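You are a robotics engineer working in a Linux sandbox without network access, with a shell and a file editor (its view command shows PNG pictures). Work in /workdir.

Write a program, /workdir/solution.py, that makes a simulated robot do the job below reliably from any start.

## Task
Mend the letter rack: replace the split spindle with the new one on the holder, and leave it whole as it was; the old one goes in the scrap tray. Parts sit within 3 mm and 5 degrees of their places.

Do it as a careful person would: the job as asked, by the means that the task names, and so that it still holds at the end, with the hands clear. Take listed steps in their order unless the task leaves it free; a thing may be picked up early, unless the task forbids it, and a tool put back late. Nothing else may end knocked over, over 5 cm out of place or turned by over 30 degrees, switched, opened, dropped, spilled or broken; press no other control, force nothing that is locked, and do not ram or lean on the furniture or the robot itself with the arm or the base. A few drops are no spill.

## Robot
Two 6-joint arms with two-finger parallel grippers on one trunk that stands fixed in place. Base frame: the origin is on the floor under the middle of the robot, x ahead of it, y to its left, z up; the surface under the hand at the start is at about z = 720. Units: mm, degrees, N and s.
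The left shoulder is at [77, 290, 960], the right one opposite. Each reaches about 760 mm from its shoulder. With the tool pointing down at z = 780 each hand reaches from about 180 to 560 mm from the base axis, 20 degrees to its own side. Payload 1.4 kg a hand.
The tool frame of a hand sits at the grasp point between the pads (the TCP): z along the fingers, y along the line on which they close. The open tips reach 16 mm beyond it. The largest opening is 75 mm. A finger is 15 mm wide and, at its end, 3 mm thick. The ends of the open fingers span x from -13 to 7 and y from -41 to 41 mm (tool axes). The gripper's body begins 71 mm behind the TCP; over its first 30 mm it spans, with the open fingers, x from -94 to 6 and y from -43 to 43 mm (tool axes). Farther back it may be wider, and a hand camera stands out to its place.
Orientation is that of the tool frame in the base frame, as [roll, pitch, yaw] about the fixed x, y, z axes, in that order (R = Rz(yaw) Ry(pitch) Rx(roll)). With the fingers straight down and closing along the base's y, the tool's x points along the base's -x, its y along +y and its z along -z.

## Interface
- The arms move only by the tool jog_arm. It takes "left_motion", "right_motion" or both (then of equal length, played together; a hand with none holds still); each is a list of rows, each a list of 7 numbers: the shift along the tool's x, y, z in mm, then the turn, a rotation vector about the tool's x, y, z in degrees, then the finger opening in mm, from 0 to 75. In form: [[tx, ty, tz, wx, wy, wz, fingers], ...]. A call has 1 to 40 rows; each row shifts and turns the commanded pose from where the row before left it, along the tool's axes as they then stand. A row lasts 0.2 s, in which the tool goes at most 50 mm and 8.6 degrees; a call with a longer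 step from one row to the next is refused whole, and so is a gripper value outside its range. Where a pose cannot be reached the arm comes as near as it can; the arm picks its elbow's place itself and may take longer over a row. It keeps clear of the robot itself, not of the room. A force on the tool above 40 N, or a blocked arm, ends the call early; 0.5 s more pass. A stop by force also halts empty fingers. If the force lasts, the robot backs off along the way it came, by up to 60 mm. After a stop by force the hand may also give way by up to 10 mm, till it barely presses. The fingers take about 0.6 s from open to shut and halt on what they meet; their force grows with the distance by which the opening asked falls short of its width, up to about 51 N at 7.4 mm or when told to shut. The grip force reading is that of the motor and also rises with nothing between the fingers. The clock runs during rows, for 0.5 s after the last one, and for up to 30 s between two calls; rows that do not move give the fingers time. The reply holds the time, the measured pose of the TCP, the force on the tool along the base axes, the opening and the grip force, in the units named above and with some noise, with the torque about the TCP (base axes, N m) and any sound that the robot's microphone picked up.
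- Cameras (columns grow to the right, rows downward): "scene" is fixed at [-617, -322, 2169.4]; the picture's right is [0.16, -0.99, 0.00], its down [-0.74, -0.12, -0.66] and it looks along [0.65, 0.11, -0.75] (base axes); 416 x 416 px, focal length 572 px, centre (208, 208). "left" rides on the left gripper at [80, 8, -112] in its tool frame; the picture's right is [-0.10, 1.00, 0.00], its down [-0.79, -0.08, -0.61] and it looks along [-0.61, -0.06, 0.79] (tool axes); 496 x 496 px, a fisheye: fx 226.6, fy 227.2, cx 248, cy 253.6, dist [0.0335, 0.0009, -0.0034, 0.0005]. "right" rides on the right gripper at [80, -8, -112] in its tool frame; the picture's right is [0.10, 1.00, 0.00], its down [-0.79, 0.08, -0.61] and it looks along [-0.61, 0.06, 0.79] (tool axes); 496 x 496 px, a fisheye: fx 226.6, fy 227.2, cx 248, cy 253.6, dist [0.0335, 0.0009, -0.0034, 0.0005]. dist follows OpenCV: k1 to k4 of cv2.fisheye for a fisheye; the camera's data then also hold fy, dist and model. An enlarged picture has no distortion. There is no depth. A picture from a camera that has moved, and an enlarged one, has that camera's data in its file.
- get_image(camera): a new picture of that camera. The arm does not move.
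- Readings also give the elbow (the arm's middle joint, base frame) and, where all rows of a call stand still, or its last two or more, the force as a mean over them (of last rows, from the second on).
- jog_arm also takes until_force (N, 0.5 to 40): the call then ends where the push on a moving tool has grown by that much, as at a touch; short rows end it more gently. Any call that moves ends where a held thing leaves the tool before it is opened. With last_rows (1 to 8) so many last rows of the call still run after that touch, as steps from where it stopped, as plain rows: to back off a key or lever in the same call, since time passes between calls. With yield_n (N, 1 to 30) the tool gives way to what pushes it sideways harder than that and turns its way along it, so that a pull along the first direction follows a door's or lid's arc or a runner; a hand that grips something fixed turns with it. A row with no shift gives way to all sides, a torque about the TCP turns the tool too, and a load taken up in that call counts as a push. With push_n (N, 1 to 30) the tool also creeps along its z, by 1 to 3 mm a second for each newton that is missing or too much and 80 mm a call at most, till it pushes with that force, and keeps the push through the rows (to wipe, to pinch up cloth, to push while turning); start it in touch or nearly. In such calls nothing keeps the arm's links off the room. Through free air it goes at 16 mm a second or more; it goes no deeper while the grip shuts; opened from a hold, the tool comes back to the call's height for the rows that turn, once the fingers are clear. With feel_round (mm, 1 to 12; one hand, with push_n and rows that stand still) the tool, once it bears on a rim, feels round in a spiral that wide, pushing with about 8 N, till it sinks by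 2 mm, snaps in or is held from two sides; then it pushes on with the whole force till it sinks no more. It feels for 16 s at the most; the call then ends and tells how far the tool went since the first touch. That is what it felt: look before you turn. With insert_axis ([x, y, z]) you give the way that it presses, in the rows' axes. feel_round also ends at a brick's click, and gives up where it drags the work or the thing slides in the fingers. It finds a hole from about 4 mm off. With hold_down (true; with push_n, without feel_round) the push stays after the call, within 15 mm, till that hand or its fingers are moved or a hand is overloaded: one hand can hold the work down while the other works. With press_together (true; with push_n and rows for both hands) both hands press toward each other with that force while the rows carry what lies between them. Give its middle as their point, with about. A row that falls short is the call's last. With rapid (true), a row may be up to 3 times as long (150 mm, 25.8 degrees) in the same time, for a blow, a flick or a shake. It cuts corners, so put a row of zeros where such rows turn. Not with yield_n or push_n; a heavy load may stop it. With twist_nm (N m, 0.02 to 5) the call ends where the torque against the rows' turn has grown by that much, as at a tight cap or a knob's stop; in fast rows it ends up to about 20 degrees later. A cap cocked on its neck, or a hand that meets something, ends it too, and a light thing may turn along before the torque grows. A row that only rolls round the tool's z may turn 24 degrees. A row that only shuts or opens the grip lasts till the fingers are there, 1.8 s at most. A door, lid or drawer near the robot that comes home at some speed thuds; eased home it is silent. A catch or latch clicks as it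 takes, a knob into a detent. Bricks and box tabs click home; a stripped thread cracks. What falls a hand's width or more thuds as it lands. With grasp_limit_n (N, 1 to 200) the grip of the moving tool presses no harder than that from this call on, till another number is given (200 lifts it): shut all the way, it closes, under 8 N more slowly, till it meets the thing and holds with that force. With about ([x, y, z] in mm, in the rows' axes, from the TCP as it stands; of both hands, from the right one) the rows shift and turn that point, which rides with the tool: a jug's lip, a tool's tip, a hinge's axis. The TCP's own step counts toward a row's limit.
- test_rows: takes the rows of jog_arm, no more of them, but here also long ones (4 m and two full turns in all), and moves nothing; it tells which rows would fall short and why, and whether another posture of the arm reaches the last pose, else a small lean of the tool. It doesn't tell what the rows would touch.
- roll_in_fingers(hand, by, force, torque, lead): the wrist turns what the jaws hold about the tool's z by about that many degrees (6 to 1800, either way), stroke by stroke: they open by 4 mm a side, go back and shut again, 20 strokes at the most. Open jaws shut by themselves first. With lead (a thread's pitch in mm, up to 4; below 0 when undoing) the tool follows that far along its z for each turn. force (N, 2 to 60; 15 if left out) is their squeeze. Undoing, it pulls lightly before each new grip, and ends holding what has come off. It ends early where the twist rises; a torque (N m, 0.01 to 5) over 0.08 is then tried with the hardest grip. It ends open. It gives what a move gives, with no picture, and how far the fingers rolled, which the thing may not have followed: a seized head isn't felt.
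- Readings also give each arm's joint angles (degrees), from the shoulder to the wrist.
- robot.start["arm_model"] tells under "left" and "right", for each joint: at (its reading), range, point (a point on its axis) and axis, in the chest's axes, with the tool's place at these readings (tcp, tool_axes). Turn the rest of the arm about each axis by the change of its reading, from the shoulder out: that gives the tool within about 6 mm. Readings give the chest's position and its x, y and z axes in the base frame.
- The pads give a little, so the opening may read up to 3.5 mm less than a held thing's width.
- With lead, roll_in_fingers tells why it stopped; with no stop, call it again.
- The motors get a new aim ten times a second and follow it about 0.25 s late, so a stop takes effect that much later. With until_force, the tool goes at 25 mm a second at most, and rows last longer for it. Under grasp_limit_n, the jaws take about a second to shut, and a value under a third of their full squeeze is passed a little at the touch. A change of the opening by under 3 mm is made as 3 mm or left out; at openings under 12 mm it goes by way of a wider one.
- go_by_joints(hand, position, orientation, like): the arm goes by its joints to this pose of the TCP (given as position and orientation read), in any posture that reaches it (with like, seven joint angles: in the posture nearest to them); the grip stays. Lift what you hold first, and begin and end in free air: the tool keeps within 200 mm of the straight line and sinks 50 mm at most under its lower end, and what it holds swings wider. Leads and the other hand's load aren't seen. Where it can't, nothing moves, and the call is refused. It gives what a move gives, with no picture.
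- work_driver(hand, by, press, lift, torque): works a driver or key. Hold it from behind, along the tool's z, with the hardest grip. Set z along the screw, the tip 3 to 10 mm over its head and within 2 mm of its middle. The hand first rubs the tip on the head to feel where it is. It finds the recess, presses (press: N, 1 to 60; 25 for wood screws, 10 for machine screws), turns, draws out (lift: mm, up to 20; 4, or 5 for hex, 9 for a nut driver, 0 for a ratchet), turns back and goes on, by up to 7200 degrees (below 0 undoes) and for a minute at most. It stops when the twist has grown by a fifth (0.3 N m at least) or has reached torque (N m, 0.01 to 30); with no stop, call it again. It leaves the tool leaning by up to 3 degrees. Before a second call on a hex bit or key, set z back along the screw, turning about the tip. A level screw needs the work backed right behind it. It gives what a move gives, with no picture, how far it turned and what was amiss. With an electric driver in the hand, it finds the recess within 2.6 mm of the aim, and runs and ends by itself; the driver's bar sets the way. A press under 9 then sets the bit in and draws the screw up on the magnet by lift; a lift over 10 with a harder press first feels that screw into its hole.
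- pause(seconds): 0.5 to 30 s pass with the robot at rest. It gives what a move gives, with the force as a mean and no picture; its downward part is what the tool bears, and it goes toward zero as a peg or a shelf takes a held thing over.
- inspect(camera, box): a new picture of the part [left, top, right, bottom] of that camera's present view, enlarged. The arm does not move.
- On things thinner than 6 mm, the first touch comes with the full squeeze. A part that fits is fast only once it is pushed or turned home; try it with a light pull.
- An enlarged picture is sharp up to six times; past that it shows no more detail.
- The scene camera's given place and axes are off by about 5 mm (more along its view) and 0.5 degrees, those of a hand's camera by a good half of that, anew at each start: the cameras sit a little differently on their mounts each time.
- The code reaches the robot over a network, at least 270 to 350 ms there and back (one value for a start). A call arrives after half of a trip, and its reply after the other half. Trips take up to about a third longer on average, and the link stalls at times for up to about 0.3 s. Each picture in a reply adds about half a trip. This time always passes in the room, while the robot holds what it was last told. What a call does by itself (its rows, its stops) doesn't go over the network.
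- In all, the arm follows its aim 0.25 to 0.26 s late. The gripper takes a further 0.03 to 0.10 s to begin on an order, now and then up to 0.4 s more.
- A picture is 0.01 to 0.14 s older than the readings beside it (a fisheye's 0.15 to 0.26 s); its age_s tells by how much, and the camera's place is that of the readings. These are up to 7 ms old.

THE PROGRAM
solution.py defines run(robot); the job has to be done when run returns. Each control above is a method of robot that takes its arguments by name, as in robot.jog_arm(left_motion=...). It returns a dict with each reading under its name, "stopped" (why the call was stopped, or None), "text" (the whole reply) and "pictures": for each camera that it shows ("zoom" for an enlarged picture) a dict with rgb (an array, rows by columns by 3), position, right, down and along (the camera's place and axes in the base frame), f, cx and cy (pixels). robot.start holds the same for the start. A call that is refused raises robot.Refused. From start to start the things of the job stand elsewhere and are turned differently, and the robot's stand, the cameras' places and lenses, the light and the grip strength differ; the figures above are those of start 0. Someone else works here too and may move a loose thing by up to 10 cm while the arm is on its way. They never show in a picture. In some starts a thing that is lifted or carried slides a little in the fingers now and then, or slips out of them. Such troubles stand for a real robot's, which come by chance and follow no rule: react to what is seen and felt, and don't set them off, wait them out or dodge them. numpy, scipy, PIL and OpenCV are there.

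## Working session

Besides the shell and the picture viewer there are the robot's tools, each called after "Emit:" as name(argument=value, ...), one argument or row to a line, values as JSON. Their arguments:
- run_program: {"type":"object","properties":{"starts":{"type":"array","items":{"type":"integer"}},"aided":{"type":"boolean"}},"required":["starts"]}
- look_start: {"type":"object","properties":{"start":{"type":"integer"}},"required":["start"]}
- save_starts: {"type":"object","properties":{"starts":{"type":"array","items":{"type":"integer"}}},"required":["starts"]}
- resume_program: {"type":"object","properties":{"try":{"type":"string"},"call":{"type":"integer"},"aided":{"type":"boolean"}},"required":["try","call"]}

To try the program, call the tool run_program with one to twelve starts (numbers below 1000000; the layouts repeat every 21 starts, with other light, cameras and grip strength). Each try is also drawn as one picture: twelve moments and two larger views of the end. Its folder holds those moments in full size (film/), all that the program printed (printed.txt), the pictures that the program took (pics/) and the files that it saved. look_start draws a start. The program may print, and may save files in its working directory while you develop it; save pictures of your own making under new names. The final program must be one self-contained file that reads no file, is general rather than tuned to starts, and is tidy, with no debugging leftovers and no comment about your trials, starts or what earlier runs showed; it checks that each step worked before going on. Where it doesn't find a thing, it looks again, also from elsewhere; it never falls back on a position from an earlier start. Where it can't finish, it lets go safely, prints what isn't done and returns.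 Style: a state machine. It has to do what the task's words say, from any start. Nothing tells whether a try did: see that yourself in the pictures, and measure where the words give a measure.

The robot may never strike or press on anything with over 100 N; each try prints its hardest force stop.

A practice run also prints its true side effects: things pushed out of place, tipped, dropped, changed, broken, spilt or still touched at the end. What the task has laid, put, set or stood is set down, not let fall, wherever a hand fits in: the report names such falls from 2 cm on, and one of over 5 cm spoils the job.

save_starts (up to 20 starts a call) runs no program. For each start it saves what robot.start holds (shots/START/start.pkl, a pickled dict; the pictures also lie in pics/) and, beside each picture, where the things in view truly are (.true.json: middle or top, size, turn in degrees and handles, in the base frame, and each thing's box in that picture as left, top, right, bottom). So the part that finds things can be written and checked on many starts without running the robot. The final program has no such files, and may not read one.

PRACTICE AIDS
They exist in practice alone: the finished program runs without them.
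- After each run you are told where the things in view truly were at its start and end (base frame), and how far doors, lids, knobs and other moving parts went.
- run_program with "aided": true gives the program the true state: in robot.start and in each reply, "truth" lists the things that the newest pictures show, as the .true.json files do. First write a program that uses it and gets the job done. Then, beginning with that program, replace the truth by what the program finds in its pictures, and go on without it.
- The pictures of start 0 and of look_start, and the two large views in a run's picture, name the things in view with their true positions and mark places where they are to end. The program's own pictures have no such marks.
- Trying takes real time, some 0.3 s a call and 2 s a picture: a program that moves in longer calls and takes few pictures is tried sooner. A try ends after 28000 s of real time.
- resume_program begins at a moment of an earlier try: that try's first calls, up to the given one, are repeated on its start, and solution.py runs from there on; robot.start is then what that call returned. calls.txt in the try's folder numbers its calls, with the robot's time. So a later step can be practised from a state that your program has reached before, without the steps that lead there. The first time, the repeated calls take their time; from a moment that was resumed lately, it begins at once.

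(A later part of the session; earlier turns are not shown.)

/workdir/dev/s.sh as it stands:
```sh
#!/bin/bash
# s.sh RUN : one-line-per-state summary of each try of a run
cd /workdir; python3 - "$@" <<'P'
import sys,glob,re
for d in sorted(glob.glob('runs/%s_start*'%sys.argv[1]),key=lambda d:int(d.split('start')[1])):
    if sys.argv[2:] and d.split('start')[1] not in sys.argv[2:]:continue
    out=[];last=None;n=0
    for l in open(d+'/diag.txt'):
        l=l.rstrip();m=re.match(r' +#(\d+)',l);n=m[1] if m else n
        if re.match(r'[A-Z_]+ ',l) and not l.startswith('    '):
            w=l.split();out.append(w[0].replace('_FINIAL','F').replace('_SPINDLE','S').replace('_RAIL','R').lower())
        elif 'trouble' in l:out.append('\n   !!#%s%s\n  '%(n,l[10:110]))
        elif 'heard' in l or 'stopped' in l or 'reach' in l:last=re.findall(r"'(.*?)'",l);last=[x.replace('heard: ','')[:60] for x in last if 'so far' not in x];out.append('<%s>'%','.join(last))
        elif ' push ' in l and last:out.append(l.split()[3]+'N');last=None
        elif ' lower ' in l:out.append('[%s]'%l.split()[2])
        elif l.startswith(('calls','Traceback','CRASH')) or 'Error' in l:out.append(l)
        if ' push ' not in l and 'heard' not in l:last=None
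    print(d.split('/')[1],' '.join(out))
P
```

Emit:
run_program(
  starts=[1,3,4,5,6,8,9,10,11,17,18,20],
  aided=true,
)

```text
start 1: the program ran to its end; ended at 393 s after 243 calls; force stops 0; side effects: none; picture: runs/021_start1/film.png
truly, at the start (base frame, mm): letter rack middle [546.0, -193.0, 772.0], turned -161.0 degrees; spindle middle [572.0, -155.0, 768.0], turned -161.0 degrees; spindle middle [529.0, -335.0, 772.0], turned -103.0 degrees; spindle middle [502.0, -179.0, 768.0], turned -161.0 degrees; top rail middle [537.0, -167.0, 804.0], turned -161.0 degrees; ball finial middle [607.0, -143.0, 823.0], turned -161.0 degrees; ball finial middle [467.0, -191.0, 823.0], turned -161.0 degrees; split spindle middle [537.0, -167.0, 768.0], turned -161.0 degrees; tray top [471.0, 80.0, 724.0], turned -161.0 degrees; scrap tray middle [471.0, 80.0, 731.0], turned -161.0 degrees; holder middle [529.0, -335.0, 731.0], turned -103.0 degrees
truly, at the end (base frame, mm): letter rack middle [547.0, -193.0, 772.0], turned -161.0 degrees; spindle middle [574.0, -154.0, 768.0], turned -162.0 degrees; spindle middle [529.0, -335.0, 772.0], turned -103.0 degrees; spindle middle [503.0, -178.0, 768.0], turned -162.0 degrees; top rail middle [539.0, -166.0, 804.0], turned -161.0 degrees; ball finial middle [608.0, -143.0, 823.0], turned -161.0 degrees; ball finial middle [468.0, -190.0, 823.0], turned -161.0 degrees; split spindle middle [539.0, -166.0, 768.0], turned -162.0 degrees; tray top [471.0, 80.0, 724.0], turned -161.0 degrees; holder middle [529.0, -335.0, 731.0], turned -103.0 degrees; scrap tray middle [471.0, 80.0, 731.0], turned -161.0 degrees

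start 3: the program ran to its end; ended at 667 s after 456 calls; force stops 0; side effects: none; picture: runs/021_start3/film.png
truly, at the start (base frame, mm): letter rack middle [483.0, -5.0, 772.0], turned -78.0 degrees; spindle middle [448.0, 25.0, 768.0], turned -78.0 degrees; spindle middle [596.0, -152.0, 772.0], turned -25.0 degrees; spindle middle [464.0, -47.0, 768.0], turned -78.0 degrees; top rail middle [456.0, -11.0, 804.0], turned -78.0 degrees; ball finial middle [440.0, 61.0, 823.0], turned -78.0 degrees; ball finial middle [471.0, -84.0, 823.0], turned -78.0 degrees; split spindle middle [456.0, -11.0, 768.0], turned -78.0 degrees; tray top [389.0, 205.0, 724.0], turned -45.0 degrees; scrap tray middle [389.0, 205.0, 731.0], turned -45.0 degrees; holder middle [596.0, -152.0, 731.0], turned -25.0 degrees
truly, at the end (base frame, mm): letter rack middle [482.0, -6.0, 772.0], turned -78.0 degrees; spindle middle [448.0, 24.0, 768.0], turned -78.0 degrees; spindle middle [455.0, -11.0, 768.0], turned 102.0 degrees; spindle middle [463.0, -48.0, 768.0], turned -78.0 degrees; top rail middle [455.0, -12.0, 804.0], turned -78.0 degrees; ball finial middle [330.0, 73.0, 733.0], turned -74.0 degrees; ball finial middle [457.0, -138.0, 732.0], turned 153.0 degrees; split spindle middle [367.0, 216.0, 731.0], turned -115.0 degrees; tray top [388.0, 203.0, 724.0], turned -45.0 degrees; scrap tray middle [388.0, 203.0, 731.0], turned -45.0 degrees

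start 4: the program ran to its end; ended at 286 s after 204 calls; force stops 0; side effects: lr rail is still touched; picture: runs/021_start4/film.png
truly, at the start (base frame, mm): letter rack middle [447.0, -96.0, 772.0], turned -48.0 degrees; spindle middle [402.0, -87.0, 768.0], turned -48.0 degrees; spindle middle [660.0, 28.0, 772.0], turned -18.0 degrees; spindle middle [451.0, -142.0, 768.0], turned -48.0 degrees; top rail middle [426.0, -114.0, 804.0], turned -48.0 degrees; ball finial middle [377.0, -60.0, 823.0], turned -48.0 degrees; ball finial middle [476.0, -169.0, 823.0], turned -48.0 degrees; split spindle middle [426.0, -114.0, 768.0], turned -48.0 degrees; tray top [348.0, 181.0, 724.0], turned -161.0 degrees; scrap tray middle [348.0, 181.0, 731.0], turned -161.0 degrees
truly, at the end (base frame, mm): letter rack middle [448.0, -95.0, 772.0], turned -48.0 degrees; spindle middle [403.0, -87.0, 768.0], turned -48.0 degrees; spindle middle [660.0, 28.0, 772.0], turned -18.0 degrees; spindle middle [452.0, -142.0, 768.0], turned -48.0 degrees; top rail middle [304.0, -316.0, 1052.0], turned -2.0 degrees; ball finial middle [314.0, 5.0, 733.0], turned -45.0 degrees; ball finial middle [530.0, -250.0, 733.0], turned -77.0 degrees; split spindle middle [428.0, -114.0, 768.0], turned -48.0 degrees; tray top [348.0, 181.0, 724.0], turned -161.0 degrees; scrap tray middle [348.0, 181.0, 731.0], turned -161.0 degrees

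start 5: the program ran to its end; ended at 314 s after 195 calls; force stops 0; side effects: lr finial2 is still touched; picture: runs/021_start5/film.png
truly, at the start (base frame, mm): letter rack middle [427.0, -49.0, 772.0], turned 149.0 degrees; spindle middle [473.0, -44.0, 768.0], turned 149.0 degrees; spindle middle [434.0, -308.0, 772.0], turned -144.0 degrees; spindle middle [410.0, -6.0, 768.0], turned 149.0 degrees; top rail middle [442.0, -25.0, 804.0], turned 149.0 degrees; ball finial middle [505.0, -64.0, 823.0], turned 149.0 degrees; ball finial middle [379.0, 14.0, 823.0], turned 149.0 degrees; split spindle middle [442.0, -25.0, 768.0], turned 149.0 degrees; tray top [629.0, 106.0, 724.0], turned -135.0 degrees; holder middle [434.0, -308.0, 731.0], turned -144.0 degrees; scrap tray middle [629.0, 106.0, 731.0], turned -135.0 degrees; letter rack leaflet middle [709.0, -170.0, 853.0], turned -133.0 degrees
truly, at the end (base frame, mm): letter rack middle [428.0, -49.0, 772.0], turned 149.0 degrees; spindle middle [474.0, -45.0, 768.0], turned 149.0 degrees; spindle middle [434.0, -308.0, 772.0], turned -144.0 degrees; spindle middle [411.0, -6.0, 768.0], turned 148.0 degrees; top rail middle [443.0, -25.0, 804.0], turned 149.0 degrees; ball finial middle [411.0, -174.0, 733.0], turned 148.0 degrees; ball finial middle [318.0, 314.0, 1050.0], turned -76.0 degrees; split spindle middle [443.0, -25.0, 768.0], turned 149.0 degrees; tray top [629.0, 106.0, 724.0], turned -135.0 degrees; holder middle [434.0, -308.0, 731.0], turned -144.0 degrees; cedar candlestick middle [605.0, -463.0, 1390.0], turned -135.0 degrees

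start 6: the program ran to its end; ended at 809 s after 548 calls; force stops 0; side effects: none; picture: runs/021_start6/film.png
truly, at the start (base frame, mm): letter rack middle [545.0, 55.0, 772.0], turned -86.0 degrees; spindle middle [515.0, 91.0, 768.0], turned -86.0 degrees; spindle middle [538.0, -253.0, 772.0], turned -67.0 degrees; spindle middle [520.0, 17.0, 768.0], turned -86.0 degrees; top rail middle [517.0, 54.0, 804.0], turned -86.0 degrees; ball finial middle [513.0, 128.0, 823.0], turned -86.0 degrees; ball finial middle [522.0, -20.0, 823.0], turned -86.0 degrees; split spindle middle [517.0, 54.0, 768.0], turned -86.0 degrees; tray top [570.0, 270.0, 724.0], turned -90.0 degrees; scrap tray middle [570.0, 270.0, 731.0], turned -90.0 degrees; holder middle [538.0, -253.0, 731.0], turned -67.0 degrees
truly, at the end (base frame, mm): letter rack middle [545.0, 56.0, 772.0], turned -86.0 degrees; spindle middle [515.0, 91.0, 768.0], turned -86.0 degrees; spindle middle [517.0, 54.0, 768.0], turned -86.0 degrees; spindle middle [520.0, 17.0, 768.0], turned -86.0 degrees; top rail middle [517.0, 54.0, 804.0], turned -86.0 degrees; ball finial middle [512.0, 128.0, 823.0], turned 33.0 degrees; ball finial middle [522.0, -20.0, 823.0], turned -42.0 degrees; split spindle middle [580.0, 251.0, 731.0], turned 11.0 degrees; tray top [571.0, 269.0, 724.0], turned -90.0 degrees; holder middle [537.0, -252.0, 731.0], turned -67.0 degrees; scrap tray middle [571.0, 269.0, 731.0], turned -90.0 degrees

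start 8: the program ran to its end; ended at 714 s after 519 calls; force stops 0; side effects: none; picture: runs/021_start8/film.png
truly, at the start (base frame, mm): letter rack middle [408.0, 6.0, 772.0], turned -119.0 degrees; spindle middle [401.0, 52.0, 768.0], turned -119.0 degrees; spindle middle [573.0, -139.0, 772.0], turned -61.0 degrees; spindle middle [365.0, -13.0, 768.0], turned -119.0 degrees; top rail middle [383.0, 19.0, 804.0], turned -119.0 degrees; ball finial middle [419.0, 84.0, 823.0], turned -119.0 degrees; ball finial middle [347.0, -45.0, 823.0], turned -119.0 degrees; split spindle middle [383.0, 19.0, 768.0], turned -119.0 degrees; tray top [318.0, 205.0, 724.0], turned -45.0 degrees; scrap tray middle [318.0, 205.0, 731.0], turned -45.0 degrees; holder middle [573.0, -139.0, 731.0], turned -61.0 degrees; letter rack leaflet middle [657.0, 304.0, 853.0], turned -48.0 degrees
truly, at the end (base frame, mm): letter rack middle [408.0, 6.0, 772.0], turned -119.0 degrees; spindle middle [402.0, 52.0, 768.0], turned -119.0 degrees; spindle middle [384.0, 19.0, 768.0], turned -74.0 degrees; spindle middle [366.0, -13.0, 768.0], turned -119.0 degrees; top rail middle [384.0, 20.0, 804.0], turned -119.0 degrees; ball finial middle [420.0, 84.0, 823.0], turned -119.0 degrees; ball finial middle [348.0, -45.0, 823.0], turned -104.0 degrees; split spindle middle [297.0, 215.0, 731.0], turned -65.0 degrees; tray top [318.0, 205.0, 724.0], turned -45.0 degrees; scrap tray middle [318.0, 205.0, 731.0], turned -45.0 degrees; letter rack leaflet middle [657.0, 304.0, 853.0], turned -48.0 degrees

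start 9: the program ran to its end; ended at 708 s after 518 calls; force stops 0; side effects: none; picture: runs/021_start9/film.png
truly, at the start (base frame, mm): letter rack middle [432.0, 0.0, 772.0], turned -67.0 degrees; spindle middle [391.0, 23.0, 768.0], turned -67.0 degrees; spindle middle [627.0, -73.0, 772.0], turned -43.0 degrees; spindle middle [420.0, -45.0, 768.0], turned -67.0 degrees; top rail middle [406.0, -11.0, 804.0], turned -67.0 degrees; ball finial middle [377.0, 57.0, 823.0], turned -67.0 degrees; ball finial middle [435.0, -79.0, 823.0], turned -67.0 degrees; split spindle middle [406.0, -11.0, 768.0], turned -67.0 degrees; tray top [344.0, 218.0, 724.0], turned -134.0 degrees; scrap tray middle [344.0, 218.0, 731.0], turned -134.0 degrees; holder middle [627.0, -73.0, 731.0], turned -43.0 degrees; letter rack leaflet middle [685.0, 239.0, 853.0], turned -29.0 degrees
truly, at the end (base frame, mm): letter rack middle [431.0, 1.0, 772.0], turned -67.0 degrees; spindle middle [391.0, 23.0, 768.0], turned -67.0 degrees; spindle middle [405.0, -10.0, 768.0], turned -52.0 degrees; spindle middle [420.0, -45.0, 768.0], turned -67.0 degrees; top rail middle [405.0, -10.0, 804.0], turned -67.0 degrees; ball finial middle [376.0, 58.0, 823.0], turned -67.0 degrees; ball finial middle [434.0, -78.0, 823.0], turned -67.0 degrees; split spindle middle [364.0, 229.0, 731.0], turned -47.0 degrees; tray top [347.0, 219.0, 724.0], turned -134.0 degrees; scrap tray middle [347.0, 219.0, 731.0], turned -134.0 degrees

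start 10: the program ran to its end; ended at 693 s after 501 calls; force stops 0; side effects: none; picture: runs/021_start10/film.png
truly, at the start (base frame, mm): letter rack middle [445.0, 12.0, 772.0], turned -83.0 degrees; spindle middle [413.0, 46.0, 768.0], turned -83.0 degrees; spindle middle [596.0, -67.0, 772.0], turned -69.0 degrees; spindle middle [422.0, -28.0, 768.0], turned -83.0 degrees; top rail middle [417.0, 9.0, 804.0], turned -83.0 degrees; ball finial middle [408.0, 82.0, 823.0], turned -83.0 degrees; ball finial middle [427.0, -65.0, 823.0], turned -83.0 degrees; split spindle middle [417.0, 9.0, 768.0], turned -83.0 degrees; tray top [334.0, 221.0, 724.0], turned 9.0 degrees; scrap tray middle [334.0, 221.0, 731.0], turned 9.0 degrees; letter rack leaflet middle [665.0, 224.0, 853.0], turned -52.0 degrees; holder middle [596.0, -67.0, 731.0], turned -69.0 degrees
truly, at the end (base frame, mm): letter rack middle [445.0, 13.0, 772.0], turned -83.0 degrees; spindle middle [413.0, 47.0, 768.0], turned -83.0 degrees; spindle middle [418.0, 10.0, 768.0], turned -83.0 degrees; spindle middle [422.0, -27.0, 768.0], turned -83.0 degrees; top rail middle [417.0, 10.0, 804.0], turned -83.0 degrees; ball finial middle [408.0, 83.0, 823.0], turned -83.0 degrees; ball finial middle [427.0, -64.0, 823.0], turned -83.0 degrees; split spindle middle [318.0, 211.0, 731.0], turned -76.0 degrees; tray top [334.0, 221.0, 724.0], turned 9.0 degrees; scrap tray middle [334.0, 221.0, 731.0], turned 9.0 degrees

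start 11: the program ran to its end; ended at 708 s after 487 calls; force stops 0; side effects: none; picture: runs/021_start11/film.png
truly, at the start (base frame, mm): letter rack middle [466.0, -115.0, 772.0], turned -15.0 degrees; spindle middle [423.0, -132.0, 768.0], turned -15.0 degrees; spindle middle [626.0, 83.0, 772.0], turned -22.0 degrees; spindle middle [494.0, -151.0, 768.0], turned -15.0 degrees; top rail middle [459.0, -142.0, 804.0], turned -15.0 degrees; ball finial middle [387.0, -122.0, 823.0], turned -15.0 degrees; ball finial middle [530.0, -161.0, 823.0], turned -15.0 degrees; split spindle middle [459.0, -142.0, 768.0], turned -15.0 degrees; tray top [477.0, 164.0, 724.0], turned -2.0 degrees; scrap tray middle [477.0, 164.0, 731.0], turned -2.0 degrees; holder middle [626.0, 83.0, 731.0], turned -22.0 degrees
truly, at the end (base frame, mm): letter rack middle [466.0, -115.0, 772.0], turned -15.0 degrees; spindle middle [422.0, -132.0, 768.0], turned -15.0 degrees; spindle middle [459.0, -143.0, 768.0], turned -30.0 degrees; spindle middle [494.0, -152.0, 768.0], turned -15.0 degrees; top rail middle [458.0, -143.0, 804.0], turned -15.0 degrees; ball finial middle [387.0, -123.0, 823.0], turned -15.0 degrees; ball finial middle [530.0, -161.0, 823.0], turned -15.0 degrees; split spindle middle [455.0, 174.0, 731.0], turned -35.0 degrees; tray top [480.0, 166.0, 724.0], turned -2.0 degrees; scrap tray middle [480.0, 166.0, 731.0], turned -2.0 degrees; letter rack leaflet middle [631.0, 331.0, 853.0], turned -43.0 degrees

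start 17: the program ran to its end; ended at 344 s after 222 calls; force stops 0; side effects: none; picture: runs/021_start17/film.png
truly, at the start (base frame, mm): letter rack middle [530.0, 128.0, 772.0], turned -121.0 degrees; spindle middle [525.0, 174.0, 768.0], turned -121.0 degrees; spindle middle [520.0, -218.0, 772.0], turned -169.0 degrees; spindle middle [487.0, 110.0, 768.0], turned -121.0 degrees; top rail middle [506.0, 142.0, 804.0], turned -121.0 degrees; ball finial middle [544.0, 205.0, 823.0], turned -121.0 degrees; ball finial middle [468.0, 78.0, 823.0], turned -121.0 degrees; split spindle middle [506.0, 142.0, 768.0], turned -121.0 degrees; tray top [624.0, -56.0, 724.0], turned 66.0 degrees; holder middle [520.0, -218.0, 731.0], turned -169.0 degrees; scrap tray middle [624.0, -56.0, 731.0], turned 66.0 degrees
truly, at the end (base frame, mm): letter rack middle [530.0, 128.0, 772.0], turned -121.0 degrees; spindle middle [524.0, 174.0, 768.0], turned -121.0 degrees; spindle middle [520.0, -218.0, 772.0], turned -169.0 degrees; spindle middle [486.0, 110.0, 768.0], turned -121.0 degrees; top rail middle [506.0, 142.0, 804.0], turned -121.0 degrees; ball finial middle [543.0, 205.0, 823.0], turned -121.0 degrees; ball finial middle [468.0, 78.0, 823.0], turned -121.0 degrees; split spindle middle [505.0, 142.0, 768.0], turned -121.0 degrees; tray top [624.0, -56.0, 724.0], turned 66.0 degrees; holder middle [520.0, -218.0, 731.0], turned -169.0 degrees

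start 18: the program ran to its end; ended at 456 s after 281 calls; force stops 0; side effects: lr rail is still touched; picture: runs/021_start18/film.png
truly, at the start (base frame, mm): letter rack middle [506.0, 172.0, 772.0], turned -98.0 degrees; spindle middle [484.0, 213.0, 768.0], turned -98.0 degrees; spindle middle [649.0, -179.0, 772.0], turned -115.0 degrees; spindle middle [473.0, 140.0, 768.0], turned -98.0 degrees; top rail middle [479.0, 176.0, 804.0], turned -98.0 degrees; ball finial middle [489.0, 250.0, 823.0], turned -98.0 degrees; ball finial middle [468.0, 103.0, 823.0], turned -98.0 degrees; split spindle middle [479.0, 176.0, 768.0], turned -98.0 degrees; tray top [694.0, -27.0, 724.0], turned 51.0 degrees; holder middle [649.0, -179.0, 731.0], turned -115.0 degrees
truly, at the end (base frame, mm): letter rack middle [507.0, 170.0, 772.0], turned -98.0 degrees; spindle middle [485.0, 211.0, 768.0], turned -98.0 degrees; spindle middle [649.0, -179.0, 772.0], turned -115.0 degrees; spindle middle [474.0, 137.0, 768.0], turned -98.0 degrees; top rail middle [308.0, 320.0, 1047.0], turned 0.0 degrees; ball finial middle [504.0, 354.0, 733.0], turned -105.0 degrees; ball finial middle [456.0, 5.0, 733.0], turned -103.0 degrees; split spindle middle [480.0, 174.0, 768.0], turned -98.0 degrees; tray top [694.0, -27.0, 724.0], turned 51.0 degrees

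start 20: the program ran to its end; ended at 362 s after 221 calls; force stops 0; side effects: none; picture: runs/021_start20/film.png
truly, at the start (base frame, mm): letter rack middle [506.0, 154.0, 772.0], turned -98.0 degrees; spindle middle [484.0, 194.0, 768.0], turned -98.0 degrees; spindle middle [619.0, -71.0, 772.0], turned -79.0 degrees; spindle middle [473.0, 121.0, 768.0], turned -98.0 degrees; top rail middle [478.0, 158.0, 804.0], turned -98.0 degrees; ball finial middle [489.0, 231.0, 823.0], turned -98.0 degrees; ball finial middle [468.0, 85.0, 823.0], turned -98.0 degrees; split spindle middle [478.0, 158.0, 768.0], turned -98.0 degrees; tray top [520.0, 370.0, 724.0], turned -90.0 degrees; scrap tray middle [520.0, 370.0, 731.0], turned -90.0 degrees; holder middle [619.0, -71.0, 731.0], turned -79.0 degrees
truly, at the end (base frame, mm): letter rack middle [507.0, 153.0, 772.0], turned -99.0 degrees; spindle middle [484.0, 194.0, 768.0], turned -99.0 degrees; spindle middle [619.0, -71.0, 772.0], turned -79.0 degrees; spindle middle [473.0, 121.0, 768.0], turned -99.0 degrees; top rail middle [479.0, 157.0, 804.0], turned -99.0 degrees; ball finial middle [490.0, 230.0, 823.0], turned -98.0 degrees; ball finial middle [468.0, 84.0, 823.0], turned -99.0 degrees; split spindle middle [479.0, 157.0, 768.0], turned -99.0 degrees; tray top [520.0, 370.0, 724.0], turned -90.0 degrees; scrap tray middle [520.0, 370.0, 731.0], turned -90.0 degrees
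```

```bash
cd /workdir; bash dev/s.sh 021
```

```text
021_start1 pullf [0.9] <stopped in row 4 (left hand): the arm was blocked; the comma> 
   !!#52 stopped in row 4 (left hand): the arm was blocked; the commanded pose is now the measured one
   pullf [-0.7] <stopped in row 4 (left hand): the arm was blocked; the comma> 
   !!#99 stopped in row 4 (left hand): the arm was blocked; the commanded pose is now the measured one
   pullf [1.0] <stopped in row 4 (left hand): the arm was blocked; the comma> 
   !!#145 stopped in row 4 (left hand): the arm was blocked; the commanded pose is now the measured one
   pullf [0.7] <stopped in row 4 (left hand): the arm was blocked; the comma> 
   !!#194 stopped in row 4 (left hand): the arm was blocked; the commanded pose is now the measured one
   pullf [0.1] <stopped in row 4 (left hand): the arm was blocked; the comma> 
   !!#236 stopped in row 4 (left hand): the arm was blocked; the commanded pose is now the measured one
   calls 243 cpu 37 clock 392.8
021_start3 pullf [0.0] <pop> 12N park [0.0] pullf [0.2] <pop> -15N park [-1.5] liftr park [-2.0] scrap [0.7] fits [8.5] [-0.6] fitr [19.8] [-1.3] fitf 
   !!#390 the finial has moved
   fitf 
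   !!#395 the finial is not to be seen where it was
   fitf 
   !!#411 the finial is not to be seen where it was
   fitf <thud,stopped in row 9 (right hand): the held thing left the tool;> 
   !!#441 the finial slipped out
   fitf 
   !!#450 no hand can take the finial
   fitf 
   !!#450 no hand can take the finial
   calls 456 cpu 79 clock 666.5
021_start4 pullf [-0.9] <pop> 8N park [-0.7] pullf [-0.1] <pop> 7N park [-1.0] liftr park 
   !!#192 the rail cannot be brought to its place as it is held
   park 
   !!#192 the rail cannot be brought to its place as it is held
   park 
   !!#192 the rail cannot be brought to its place as it is held
   park 
   !!#192 the rail cannot be brought to its place as it is held
   park 
   !!#192 the rail cannot be brought to its place as it is held
   calls 204 cpu 32 clock 286.3
021_start5 pullf [0.2] 
   !!#42 the finial is not to be seen where it was
   pullf [0.0] <pop> 8N park [-0.1] pullf [-0.3] <pop> -15N park 
   !!#180 the finial cannot be brought to its place as it is held
   park 
   !!#180 the finial cannot be brought to its place as it is held
   park 
   !!#180 the finial cannot be brought to its place as it is held
   park 
   !!#180 the finial cannot be brought to its place as it is held
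   park 
   !!#180 the finial cannot be brought to its place as it is held
   calls 195 cpu 43 clock 313.6
021_start6 pullf [-0.6] <pop> -17N park [-1.0] pullf [0.5] <pop> -17N park [-0.3] liftr park [-0.5] scrap [1.5] fits [-0.6] fitr [0.2] fitf [0.7] <snap> -14N fitf 
   !!#464 the finial is not to be seen where it was
   fitf [7.6] [7.5] [7.0] [0.5] <snap> -8N calls 548 cpu 82 clock 808.6
021_start8 pullf [0.6] <pop> 14N park [-0.8] pullf [-2.1] <pop> 16N park [-0.6] liftr park [-1.2] scrap [1.3] fits [-1.0] fitr [-0.4] fitf [0.9] <snap> -22N fitf [2.0] <snap> -22N calls 519 cpu 73 clock 713.7
021_start9 pullf [0.3] <pop> 8N park [0.6] pullf [0.7] <pop> 13N park [-1.4] liftr park [0.8] scrap [-1.7] fits [-1.1] fitr [1.6] fitf [7.6] [7.1] [0.6] <snap> -18N fitf [1.9] <snap> -12N calls 518 cpu 75 clock 708.0
021_start10 pullf [-0.4] <pop> 10N park [-0.2] pullf [0.2] <pop> -15N park [-1.4] liftr park [-1.1] scrap [0.6] fits [0.1] fitr [-0.3] fitf [1.6] <snap> -12N fitf [0.2] <snap> -16N calls 501 cpu 71 clock 692.4
021_start11 pullf [-1.2] <pop> -17N park [1.3] pullf [-0.8] <pop> -15N park [-5.9] liftr park <stopped in row 8 (right hand): the held thing left the tool;> 
   !!#195 the rail slipped out
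   scrap [-1.2] fits [-0.2] fitr [-0.7] fitf [17.0] [7.4] [0.1] <snap> -14N fitf [0.5] <snap> -12N calls 487 cpu 71 clock 707.4
021_start17 pullf [-1.9] <stopped in row 4 (right hand): the arm was blocked; the comm> 
   !!#60 stopped in row 4 (right hand): the arm was blocked; the commanded pose is now the measured one
   pullf [-0.5] <stopped in row 4 (right hand): the arm was blocked; the comm> 
   !!#103 stopped in row 4 (right hand): the arm was blocked; the commanded pose is now the measured one
   pullf [-1.0] <stopped in row 4 (right hand): the arm was blocked (hand on > 
   !!#138 stopped in row 4 (right hand): the arm was blocked (hand on something outside); the commanded pose 
   pullf [-0.6] <stopped in row 4 (right hand): the arm was blocked (hand on > 
   !!#174 stopped in row 4 (right hand): the arm was blocked (hand on something outside); the commanded pose 
   pullf [0.9] <stopped in row 4 (right hand): the arm was blocked; the comm> 
   !!#215 stopped in row 4 (right hand): the arm was blocked; the commanded pose is now the measured one
   calls 222 cpu 32 clock 343.4
021_start18 pullf 
   !!#20 the rack is not to be seen where it was
   pullf [-1.5] <stopped in row 4 (right hand): the arm was blocked; the comm> 
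   !!#69 stopped in row 4 (right hand): the arm was blocked; the commanded pose is now the measured one
   pullf [4.1] 
   !!#89 the fingertips missed the rail
   pullf [3.6] <pop> 16N park [-0.8] pullf [-0.1] <pop> 10N park [0.5] liftr park 
   !!#269 the rail cannot be brought to its place as it is held
   park 
   !!#269 the rail cannot be brought to its place as it is held
   park 
   !!#269 the rail cannot be brought to its place as it is held
   park 
   !!#269 the rail cannot be brought to its place as it is held
   park 
   !!#269 the rail cannot be brought to its place as it is held
   calls 281 cpu 58 clock 456.0
021_start20 pullf [0.0] <stopped in row 3 (right hand): the arm was blocked; the comm> 
   !!#57 stopped in row 3 (right hand): the arm was blocked; the commanded pose is now the measured one
   pullf [-0.8] <stopped in row 4 (right hand): the arm was blocked; the comm> 
   !!#100 stopped in row 4 (right hand): the arm was blocked; the commanded pose is now the measured one
   pullf [0.5] <stopped in row 4 (right hand): the arm was blocked (hand on > 
   !!#140 stopped in row 4 (right hand): the arm was blocked (hand on something outside); the commanded pose 
   pullf [-1.6] <stopped in row 4 (right hand): the arm was blocked (hand on > 
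   !!#180 stopped in row 4 (right hand): the arm was blocked (hand on something outside); the commanded pose 
   pullf [-0.5] <stopped in row 4 (right hand): the arm was blocked (hand on > 
   !!#214 stopped in row 4 (right hand): the arm was blocked (hand on something outside); the commanded pose 
   calls 221 cpu 35 clock 361.7
```

```bash
cd /workdir; ls; wc -l src/*.py; cat dev/mk.sh; cat dev/s.sh; cat dev/d.sh
```

```text
__pycache__
dev
pics
runs
shots
solution.py
src
src_v1
start0
view
  135 src/10_geom.py
  134 src/20_solids.py
   88 src/25_kinematics.py
  168 src/30_models.py
  256 src/40_vision.py
   76 src/45_search.py
  114 src/60_hand.py
  224 src/65_world.py
  232 src/70_plan.py
  122 src/80_motion.py
  274 src/90_job.py
 1823 total
#!/bin/bash
# mk.sh            -> final file;  mk.sh rec [extra] -> with recorder
cd /workdir; cat src/*.py > solution.py
for f in "$@"; do cat dev/$f.py >> solution.py; done
python3 -m py_compile solution.py && wc -l solution.py
#!/bin/bash
# s.sh RUN : one-line-per-state summary of each try of a run
cd /workdir; python3 - "$@" <<'P'
import sys,glob,re
for d in sorted(glob.glob('runs/%s_start*'%sys.argv[1]),key=lambda d:int(d.split('start')[1])):
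    if sys.argv[2:] and d.split('start')[1] not in sys.argv[2:]:continue
    out=[];last=None;n=0
    for l in open(d+'/diag.txt'):
        l=l.rstrip();m=re.match(r' +#(\d+)',l);n=m[1] if m else n
        if re.match(r'[A-Z_]+ ',l) and not l.startswith('    '):
            w=l.split();out.append(w[0].replace('_FINIAL','F').replace('_SPINDLE','S').replace('_RAIL','R').lower())
        elif 'trouble' in l:out.append('\n   !!#%s%s\n  '%(n,l[10:110]))
        elif 'heard' in l or 'stopped' in l or 'reach' in l:last=re.findall(r"'(.*?)'",l);last=[x.replace('heard: ','')[:60] for x in last if 'so far' not in x];out.append('<%s>'%','.join(last))
        elif ' push ' in l and last:out.append(l.split()[3]+'N');last=None
        elif ' lower ' in l:out.append('[%s]'%l.split()[2])
        elif l.startswith(('calls','Traceback','CRASH')) or 'Error' in l:out.append(l)
        if ' push ' not in l and 'heard' not in l:last=None
    print(d.split('/')[1],' '.join(out))
P
#!/bin/bash
# d.sh START [RUN] : diagnostics of the newest try at a start
cd /workdir; d=$(ls -d runs/${2:-*}_start$1 | tail -1); echo $d; sed 's/  */ /g; s/\[ /[/g; s/ \]/]/g; s/array(\([^)]*\))/\1/g; s/-0\. /0 /g' $d/diag.txt
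```

```bash
cd /workdir; cat src/00*.py src/10_geom.py src/20_solids.py src/25_kinematics.py
```

```text
import enum
import functools
import itertools
import re

import cv2
import numpy as np
from scipy.spatial import ConvexHull
from scipy.spatial.distance import cdist
from scipy.spatial.transform import Rotation

# ----------------------------------------------------------------------------
# Poses: 4 x 4 matrices, millimetres and degrees
# ----------------------------------------------------------------------------

UP = np.array([0.0, 0.0, 1.0])


def rot(vector):
    """Rotation matrix of a rotation vector."""
    return cv2.Rodrigues(np.radians(np.asarray(vector, float)))[0]


def rotvec(matrix):
    return np.degrees(Rotation.from_matrix(matrix[..., :3, :3]).as_rotvec())


def nearest_rotation(axes):
    return Rotation.from_matrix(np.array(axes, float).T).as_matrix()


def pose(point=(0, 0, 0), rotation=None):
    T = np.eye(4)
    T[:3, 3] = point
    if rotation is not None:
        T[:3, :3] = rotation
    return T


def turned(vector):
    return pose(rotation=rot(vector))


def flat_poses(spots, yaws, z):
    """Level poses at height z, for every spot (x, y) with every yaw."""
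    poses = np.tile([pose([0, 0, z], rot([0, 0, yaw])) for yaw in yaws], (len(spots), 1, 1, 1))
    poses[..., :2, 3] = np.asarray(spots)[:, None]
    return poses.reshape(-1, 4, 4)


def grid(xs, ys):
    return np.stack(np.meshgrid(xs, ys, indexing="ij"), -1).reshape(-1, 2).astype(float)


def inverse(T):
    return pose(-T[:3, :3].T @ T[:3, 3], T[:3, :3].T)


def apply(T, points):
    """Points moved by one pose, or by each of a stack of poses."""
    points = np.asarray(points, float)
    shift = T[..., None, :3, 3] if points.ndim > 1 else T[..., :3, 3]
    return points @ np.swapaxes(T[..., :3, :3], -1, -2) + shift


def shifted(T, shift):
    return pose(shift) @ T


def norm(vectors):
    return np.sqrt(np.einsum("...i,...i", vectors, vectors))


def unit(vectors):
    return vectors / np.maximum(norm(vectors)[..., None], 1e-9)


def turn_between(A, B):
    """The angle between the orientations of poses."""
    return np.degrees(np.arccos(np.clip(((A[..., :3, :3] * B[..., :3, :3]).sum((-1, -2)) - 1) / 2, -1, 1)))


def between(A, B, part):
    """The pose that lies some part of the way from A to B."""
    return pose(A[:3, 3] + part * (B - A)[:3, 3], rot(part * rotvec(B @ inverse(A))) @ A[:3, :3])


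def line(A, B, count):
    """That many evenly spaced poses after A, the last of them B."""
    return np.array([between(A, B, part) for part in np.arange(1, count + 1) / count])


def heading(vector):
    return float(np.degrees(np.arctan2(vector[1], vector[0])))


def lean(T):
    """Angle between a pose's z axis and the vertical."""
    return float(np.degrees(np.arccos(np.clip(T[2, 2], -1, 1))))


def turn_onto(a, b):
    """The smallest rotation that takes direction a to direction b."""
    axis = np.cross(a, b)
    return rot(unit(axis) * np.degrees(np.arctan2(norm(axis), a @ b)))


class Frame:
    """A pose that may ride on another one."""

    def __init__(self, local=None, parent=None):
        self.local = np.eye(4) if local is None else local
        self.parent = parent

    @property
    def world(self):
        return self.local if self.parent is None else self.parent.world @ self.local

    @property
    def point(self):
        return self.world[:3, 3]

    def state(self):
        return self.local

    def adjust(self, state, change):
        """Sets the frame to an earlier state, changed along and about its parent's axes."""
        self.local = pose(state[:3, 3] + change[:3], rot(change[3:]) @ state[:3, :3])

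    def ride_on(self, parent):
        world = self.world
        self.parent = parent
        self.local = world if parent is None else inverse(parent.world) @ world


# ----------------------------------------------------------------------------
# Solids, for seeing and for keeping clear
# ----------------------------------------------------------------------------

TABLE, DARK, PALE, GREY, RED, PAPER, WALL, WORN = range(8)


class Block:
    """The convex hull of some corners."""

    def __init__(self, corners, colour):
        corners = np.asarray(corners, float)
        hull = ConvexHull(corners)
        self.colour = colour
        self.planes = np.unique(hull.equations.round(6), axis=0)
        edges = []
        for i, neighbours in enumerate(hull.neighbors):
            for j in neighbours[neighbours > i]:
                if hull.equations[i, :3] @ hull.equations[j, :3] < 0.9999:
                    ends = corners[np.intersect1d(hull.simplices[i], hull.simplices[j])]
                    edges.append((ends, hull.equations[[i, j]]))
        self.edges = np.array([ends for ends, _ in edges])
        self.sides = np.array([sides for _, sides in edges])
        self.cloud = np.unique(np.concatenate(
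            [np.linspace(a, b, 2 + int(norm(b - a) / 60)) for a, b in self.edges]).round(3), axis=0)

    @classmethod
    def box(cls, xs, ys, zs, colour):
        return cls(list(itertools.product(xs, ys, zs)), colour)

    def hit(self, eye, rays):
        """Distance along each ray to the surface, infinite for a miss."""
        rate = rays @ self.planes[:, :3].T
        reach = -(self.planes[:, :3] @ eye + self.planes[:, 3]) / np.where(rate == 0, 1e-12, rate)
        enter = np.where(rate < 0, reach, -np.inf).max(1)
        leave = np.where(rate >= 0, reach, np.inf).min(1)
        return np.where((enter < leave) & (enter > 0), enter, np.inf)

    def outline(self, eye):
        """Line pieces that may show as edges from the eye."""
        facing = self.sides[..., :3] @ eye + self.sides[..., 3] > 0
        sharp = (self.sides[:, 0, :3] * self.sides[:, 1, :3]).sum(1) < 0.5
        return self.edges[facing.any(1) & (sharp | ~facing.all(1))]

    def distance(self, points):
        return (points @ self.planes[:, :3].T + self.planes[:, 3]).max(-1)


class Turned:
    """A solid of revolution about z, from (height, radius) pairs, moved along x."""

    def __init__(self, profile, colour, x=0.0):
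        self.z, self.r = np.array(profile, float).T
        self.colour = colour
        self.origin = np.array([x, 0.0, 0.0])
        rising = np.diff(self.z) > 0
        self.cones = np.array([self.z[:-1], self.z[1:], self.r[:-1], self.r[1:]])[:, rising]
        self.hull = np.array([[self.z[0]], [self.z[-1]], [self.r.max()], [self.r.max()]])
        self.slopes = np.r_[np.pi / 2, np.arctan2(np.diff(self.r), np.diff(self.z)), -np.pi / 2]
        turn = np.radians(np.arange(0, 361, 15))
        rims = np.stack([np.outer(self.r, np.cos(turn)), np.outer(self.r, np.sin(turn)),
                         np.outer(self.z, np.ones_like(turn))], -1)
        self.rims = np.stack([rims[:, :-1], rims[:, 1:]], 2)
        cloud = np.array([(x + r * np.cos(a), r * np.sin(a), z) for z, r in profile for a in turn[:-1:3]])
        self.cloud = cloud[ConvexHull(cloud).vertices]

    @staticmethod
    def _hit_cones(cones, eye, rays):
        z0, z1, r0, r1 = cones
        rise = np.where(rays[:, 2:] == 0, 1e-12, rays[:, 2:])
        low, high = np.sort([(z0 - eye[2]) / rise, (z1 - eye[2]) / rise], axis=0)
        slope = (r1 - r0) / (z1 - z0)
        radius = r0 + slope * (eye[2] - z0)
        a = (rays[:, :2] ** 2).sum(1)[:, None] - (slope * rise) ** 2
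        b = (rays[:, :2] @ eye[:2])[:, None] - radius * slope * rise
        c = eye[:2] @ eye[:2] - radius ** 2
        square = b * b - a * c
        side = c / (np.sqrt(np.maximum(square, 0)) - b + 1e-12)
        t = np.where((square > 0) & (side >= low) & (side <= high), side, np.inf)
        t = np.where((a * low + 2 * b) * low + c <= 0, low, t)
        return np.where(t > 0, t, np.inf).min(1)

    def hit(self, eye, rays):
        eye = eye - self.origin
        t = self._hit_cones(self.hull, eye, rays)
        near = np.isfinite(t)
        t[near] = self._hit_cones(self.cones, eye, rays[near])
        return t

    def outline(self, eye):
        eye = eye - self.origin
        z0, z1, r0, r1 = self.cones
        cosine = (r0 + (r1 - r0) / (z1 - z0) * (eye[2] - z0)) / max(norm(eye[:2]), 1e-6)
        middles = self.rims.mean(2)
        sight = eye - middles
        outward = (sight * unit(middles * [1, 1, 0])).sum(-1)
        below, above = (outward * np.cos(slope[:, None]) > sight[..., 2] * np.sin(slope[:, None])
                        for slope in (self.slopes[:-1], self.slopes[1:]))
        bend = -np.diff(self.slopes)[:, None]
        pieces = [self.rims[(bend > 0) & (below != above) | (bend > 0.4) & below]]
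        for sign in (1, -1):
            turn = np.arctan2(eye[1], eye[0]) + sign * np.arccos(np.clip(cosine, -1, 1))
            ends = [np.stack([r * np.cos(turn), r * np.sin(turn), z], 1) for z, r in ((z0, r0), (z1, r1))]
            pieces.append(np.stack(ends, 1)[np.abs(cosine) < 1])
        return np.concatenate(pieces) + self.origin

    def distance(self, points):
        points = points - self.origin
        out = norm(points[..., :2]) - np.interp(points[..., 2], self.z, self.r)
        over = np.maximum(self.z[0] - points[..., 2], points[..., 2] - self.z[-1])
        return np.where((out > 0) & (over > 0), np.hypot(out, over), np.maximum(out, over))


class Body(Frame):
    """A rigid thing made of solids."""

    def __init__(self, name, solids, local=None, parent=None):
        super().__init__(local, parent)
        self.name = name
        self.solids = solids
        self.colour = solids[0].colour
        self.cloud = np.concatenate([solid.cloud for solid in solids])
        self.box = np.array([self.cloud.min(0), self.cloud.max(0)])
        self.centre, self.size = self.box.mean(0), norm(self.box[1] - self.box[0])

    @property
    def middle(self):
        return apply(self.world, self.centre)

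    def distance(self, points):
        points = apply(inverse(self.world), points)
        return np.min([solid.distance(points) for solid in self.solids], axis=0)


# ----------------------------------------------------------------------------
# The arms' kinematics
# ----------------------------------------------------------------------------

SIDES = {"left": 1, "right": -1}
JOINTS = [0, 1, 3, 4, 5, 6]
STIFFNESS = np.array([80, 80, 80, 10, 10, 10]) * 1e3 * np.pi / 180  # N mm per degree
MOST_LEAD = np.array([14, 14, 14, 10, 17, 14])  # degrees by which a joint's aim may lead it
MOST_FORCE = 34.0


def hand_rotation(azimuth, tilt, roll=0.0):
    """Fingers leaning from straight down by tilt towards azimuth; they close level when roll is 0."""
    return rot([0, 0, azimuth]) @ rot([0, -tilt, 0]) @ np.diag([-1.0, 1, -1]) @ rot([0, 0, roll])


class Arm:
    """Forward and inverse kinematics, from the robot's own description of an arm."""

    def __init__(self, start, name):
        model = start["arm_model"][name]
        chest = pose(start["chest position"], np.array(start["chest axes"]).T)
        self.side = SIDES[name]
        self.at = np.array(model["at"])[JOINTS]
        self.limits = np.array(model["range"])[JOINTS]
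        points = apply(chest, np.array(model["point"])[JOINTS])
        axes = unit(np.array(model["axis"])[JOINTS]) @ chest[:3, :3].T
        self.screws = np.zeros((6, 4, 4))
        self.screws[:, :3, :3] = np.cross(np.eye(3), axes[:, None])
        self.screws[:, :3, 3] = np.cross(points, axes)
        self.tool = chest @ pose(model["tcp"], nearest_rotation(model["tool_axes"]))
        square = [0, 0, 90, 90, 90, 0]
        points = np.array([apply(T, point) for T, point in zip(self._links(square), points)])
        self.base = np.r_[points[0, :2], points[1, 2]]
        self.offset = points[1, 0] - points[0, 0]
        self.upper = points[2, 2] - points[1, 2]
        self.fore = (points[3] - points[2])[[0, 2]]
        self.link = points[3, 2] - points[4, 2]
        self.wrist = apply(inverse(self.forward(square)), np.r_[points[5, :2], points[4, 2]])

    def _links(self, angles):
        turns = np.moveaxis(np.radians(angles - self.at), -1, 0)[..., None, None]
        return list(itertools.accumulate((np.eye(4) + np.sin(turn) * screw + (1 - np.cos(turn)) * (screw @ screw)
                                          for turn, screw in zip(turns, self.screws)), np.matmul))

    def forward(self, angles):
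        return self._links(angles)[-1] @ self.tool

    def solve(self, T, errors=0.0):
        """Joint readings for poses, the least room to a joint's end (below 0: out of reach), and the
        places of the elbow, the two wrist joints and the wrist's motor."""
        R = T[..., :3, :3]
        wrist = T[..., :3, 3] + R @ self.wrist - self.base
        out = unit(wrist * [1, 1, 0])
        fingers = R[..., 2]
        pitch = np.arctan2((fingers * out).sum(-1), -fingers[..., 2])
        aside = np.arcsin(np.clip((fingers * np.cross(UP, out)).sum(-1), -1, 1))
        far = norm(wrist[..., :2]) - self.offset - self.link * np.sin(pitch)
        high = wrist[..., 2] + self.link * np.cos(pitch)
        fore = norm(self.fore)
        cosine = (far ** 2 + high ** 2 - self.upper ** 2 - fore ** 2) / (2 * self.upper * fore)
        bend = np.arccos(np.clip(cosine, -1, 1))
        shoulder = np.arctan2(far, high) - np.arctan2(fore * np.sin(bend), self.upper + fore * np.cos(bend))
        elbow = bend + np.arctan2(self.fore[1], self.fore[0])
        axis = out * np.cos(pitch)[..., None] + UP * np.sin(pitch)[..., None]
        roll = np.arctan2((R[..., 1] * axis).sum(-1), -(R[..., 0] * axis).sum(-1))
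        angles = np.degrees(np.stack([
            -self.side * np.arctan2(out[..., 1], out[..., 0]), shoulder, elbow,
            np.pi - pitch - shoulder - elbow, np.pi / 2 + self.side * aside, -self.side * roll], -1)) - errors
        room = np.minimum(angles - self.limits[:, 0], self.limits[:, 1] - angles).min(-1)
        room = np.minimum(room, (np.degrees(bend) - 14) / 2 - 100 * np.maximum(cosine - 1, 0))
        spots = [(self.upper * np.sin(shoulder), self.upper * np.cos(shoulder)), (far, high)]
        joints = [out * (self.offset + a)[..., None] + UP * b[..., None] for a, b in spots]
        return angles, room, np.stack([*joints, wrist, wrist + 62 * axis], -2) + self.base

    def give(self, angles, point, force):
        """How far the joints' aims must lead for the hand to push with a force at a point of the tool."""
        moved = apply(self.forward(angles[..., None, :] + 0.01 * np.eye(7, 6)), point)
        return (moved[..., :6, :] - moved[..., 6:, :]) @ force / np.radians(0.01) / STIFFNESS

    def strength(self, T, way):
        """How hard the fingertips can push upwards (way 1) or downwards (way -1) at poses."""
        angles = self.solve(T)[0]
        lead = self.give(angles, [0, 0, 12], way * UP)
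        room = np.where(lead > 0, self.limits[:, 1] - angles, angles - self.limits[:, 0]) - 3
        return np.minimum((np.minimum(room, MOST_LEAD) / np.maximum(np.abs(lead), 1e-6)).min(-1), MOST_FORCE)

cat: 'src/00*.py': No such file or directory
```

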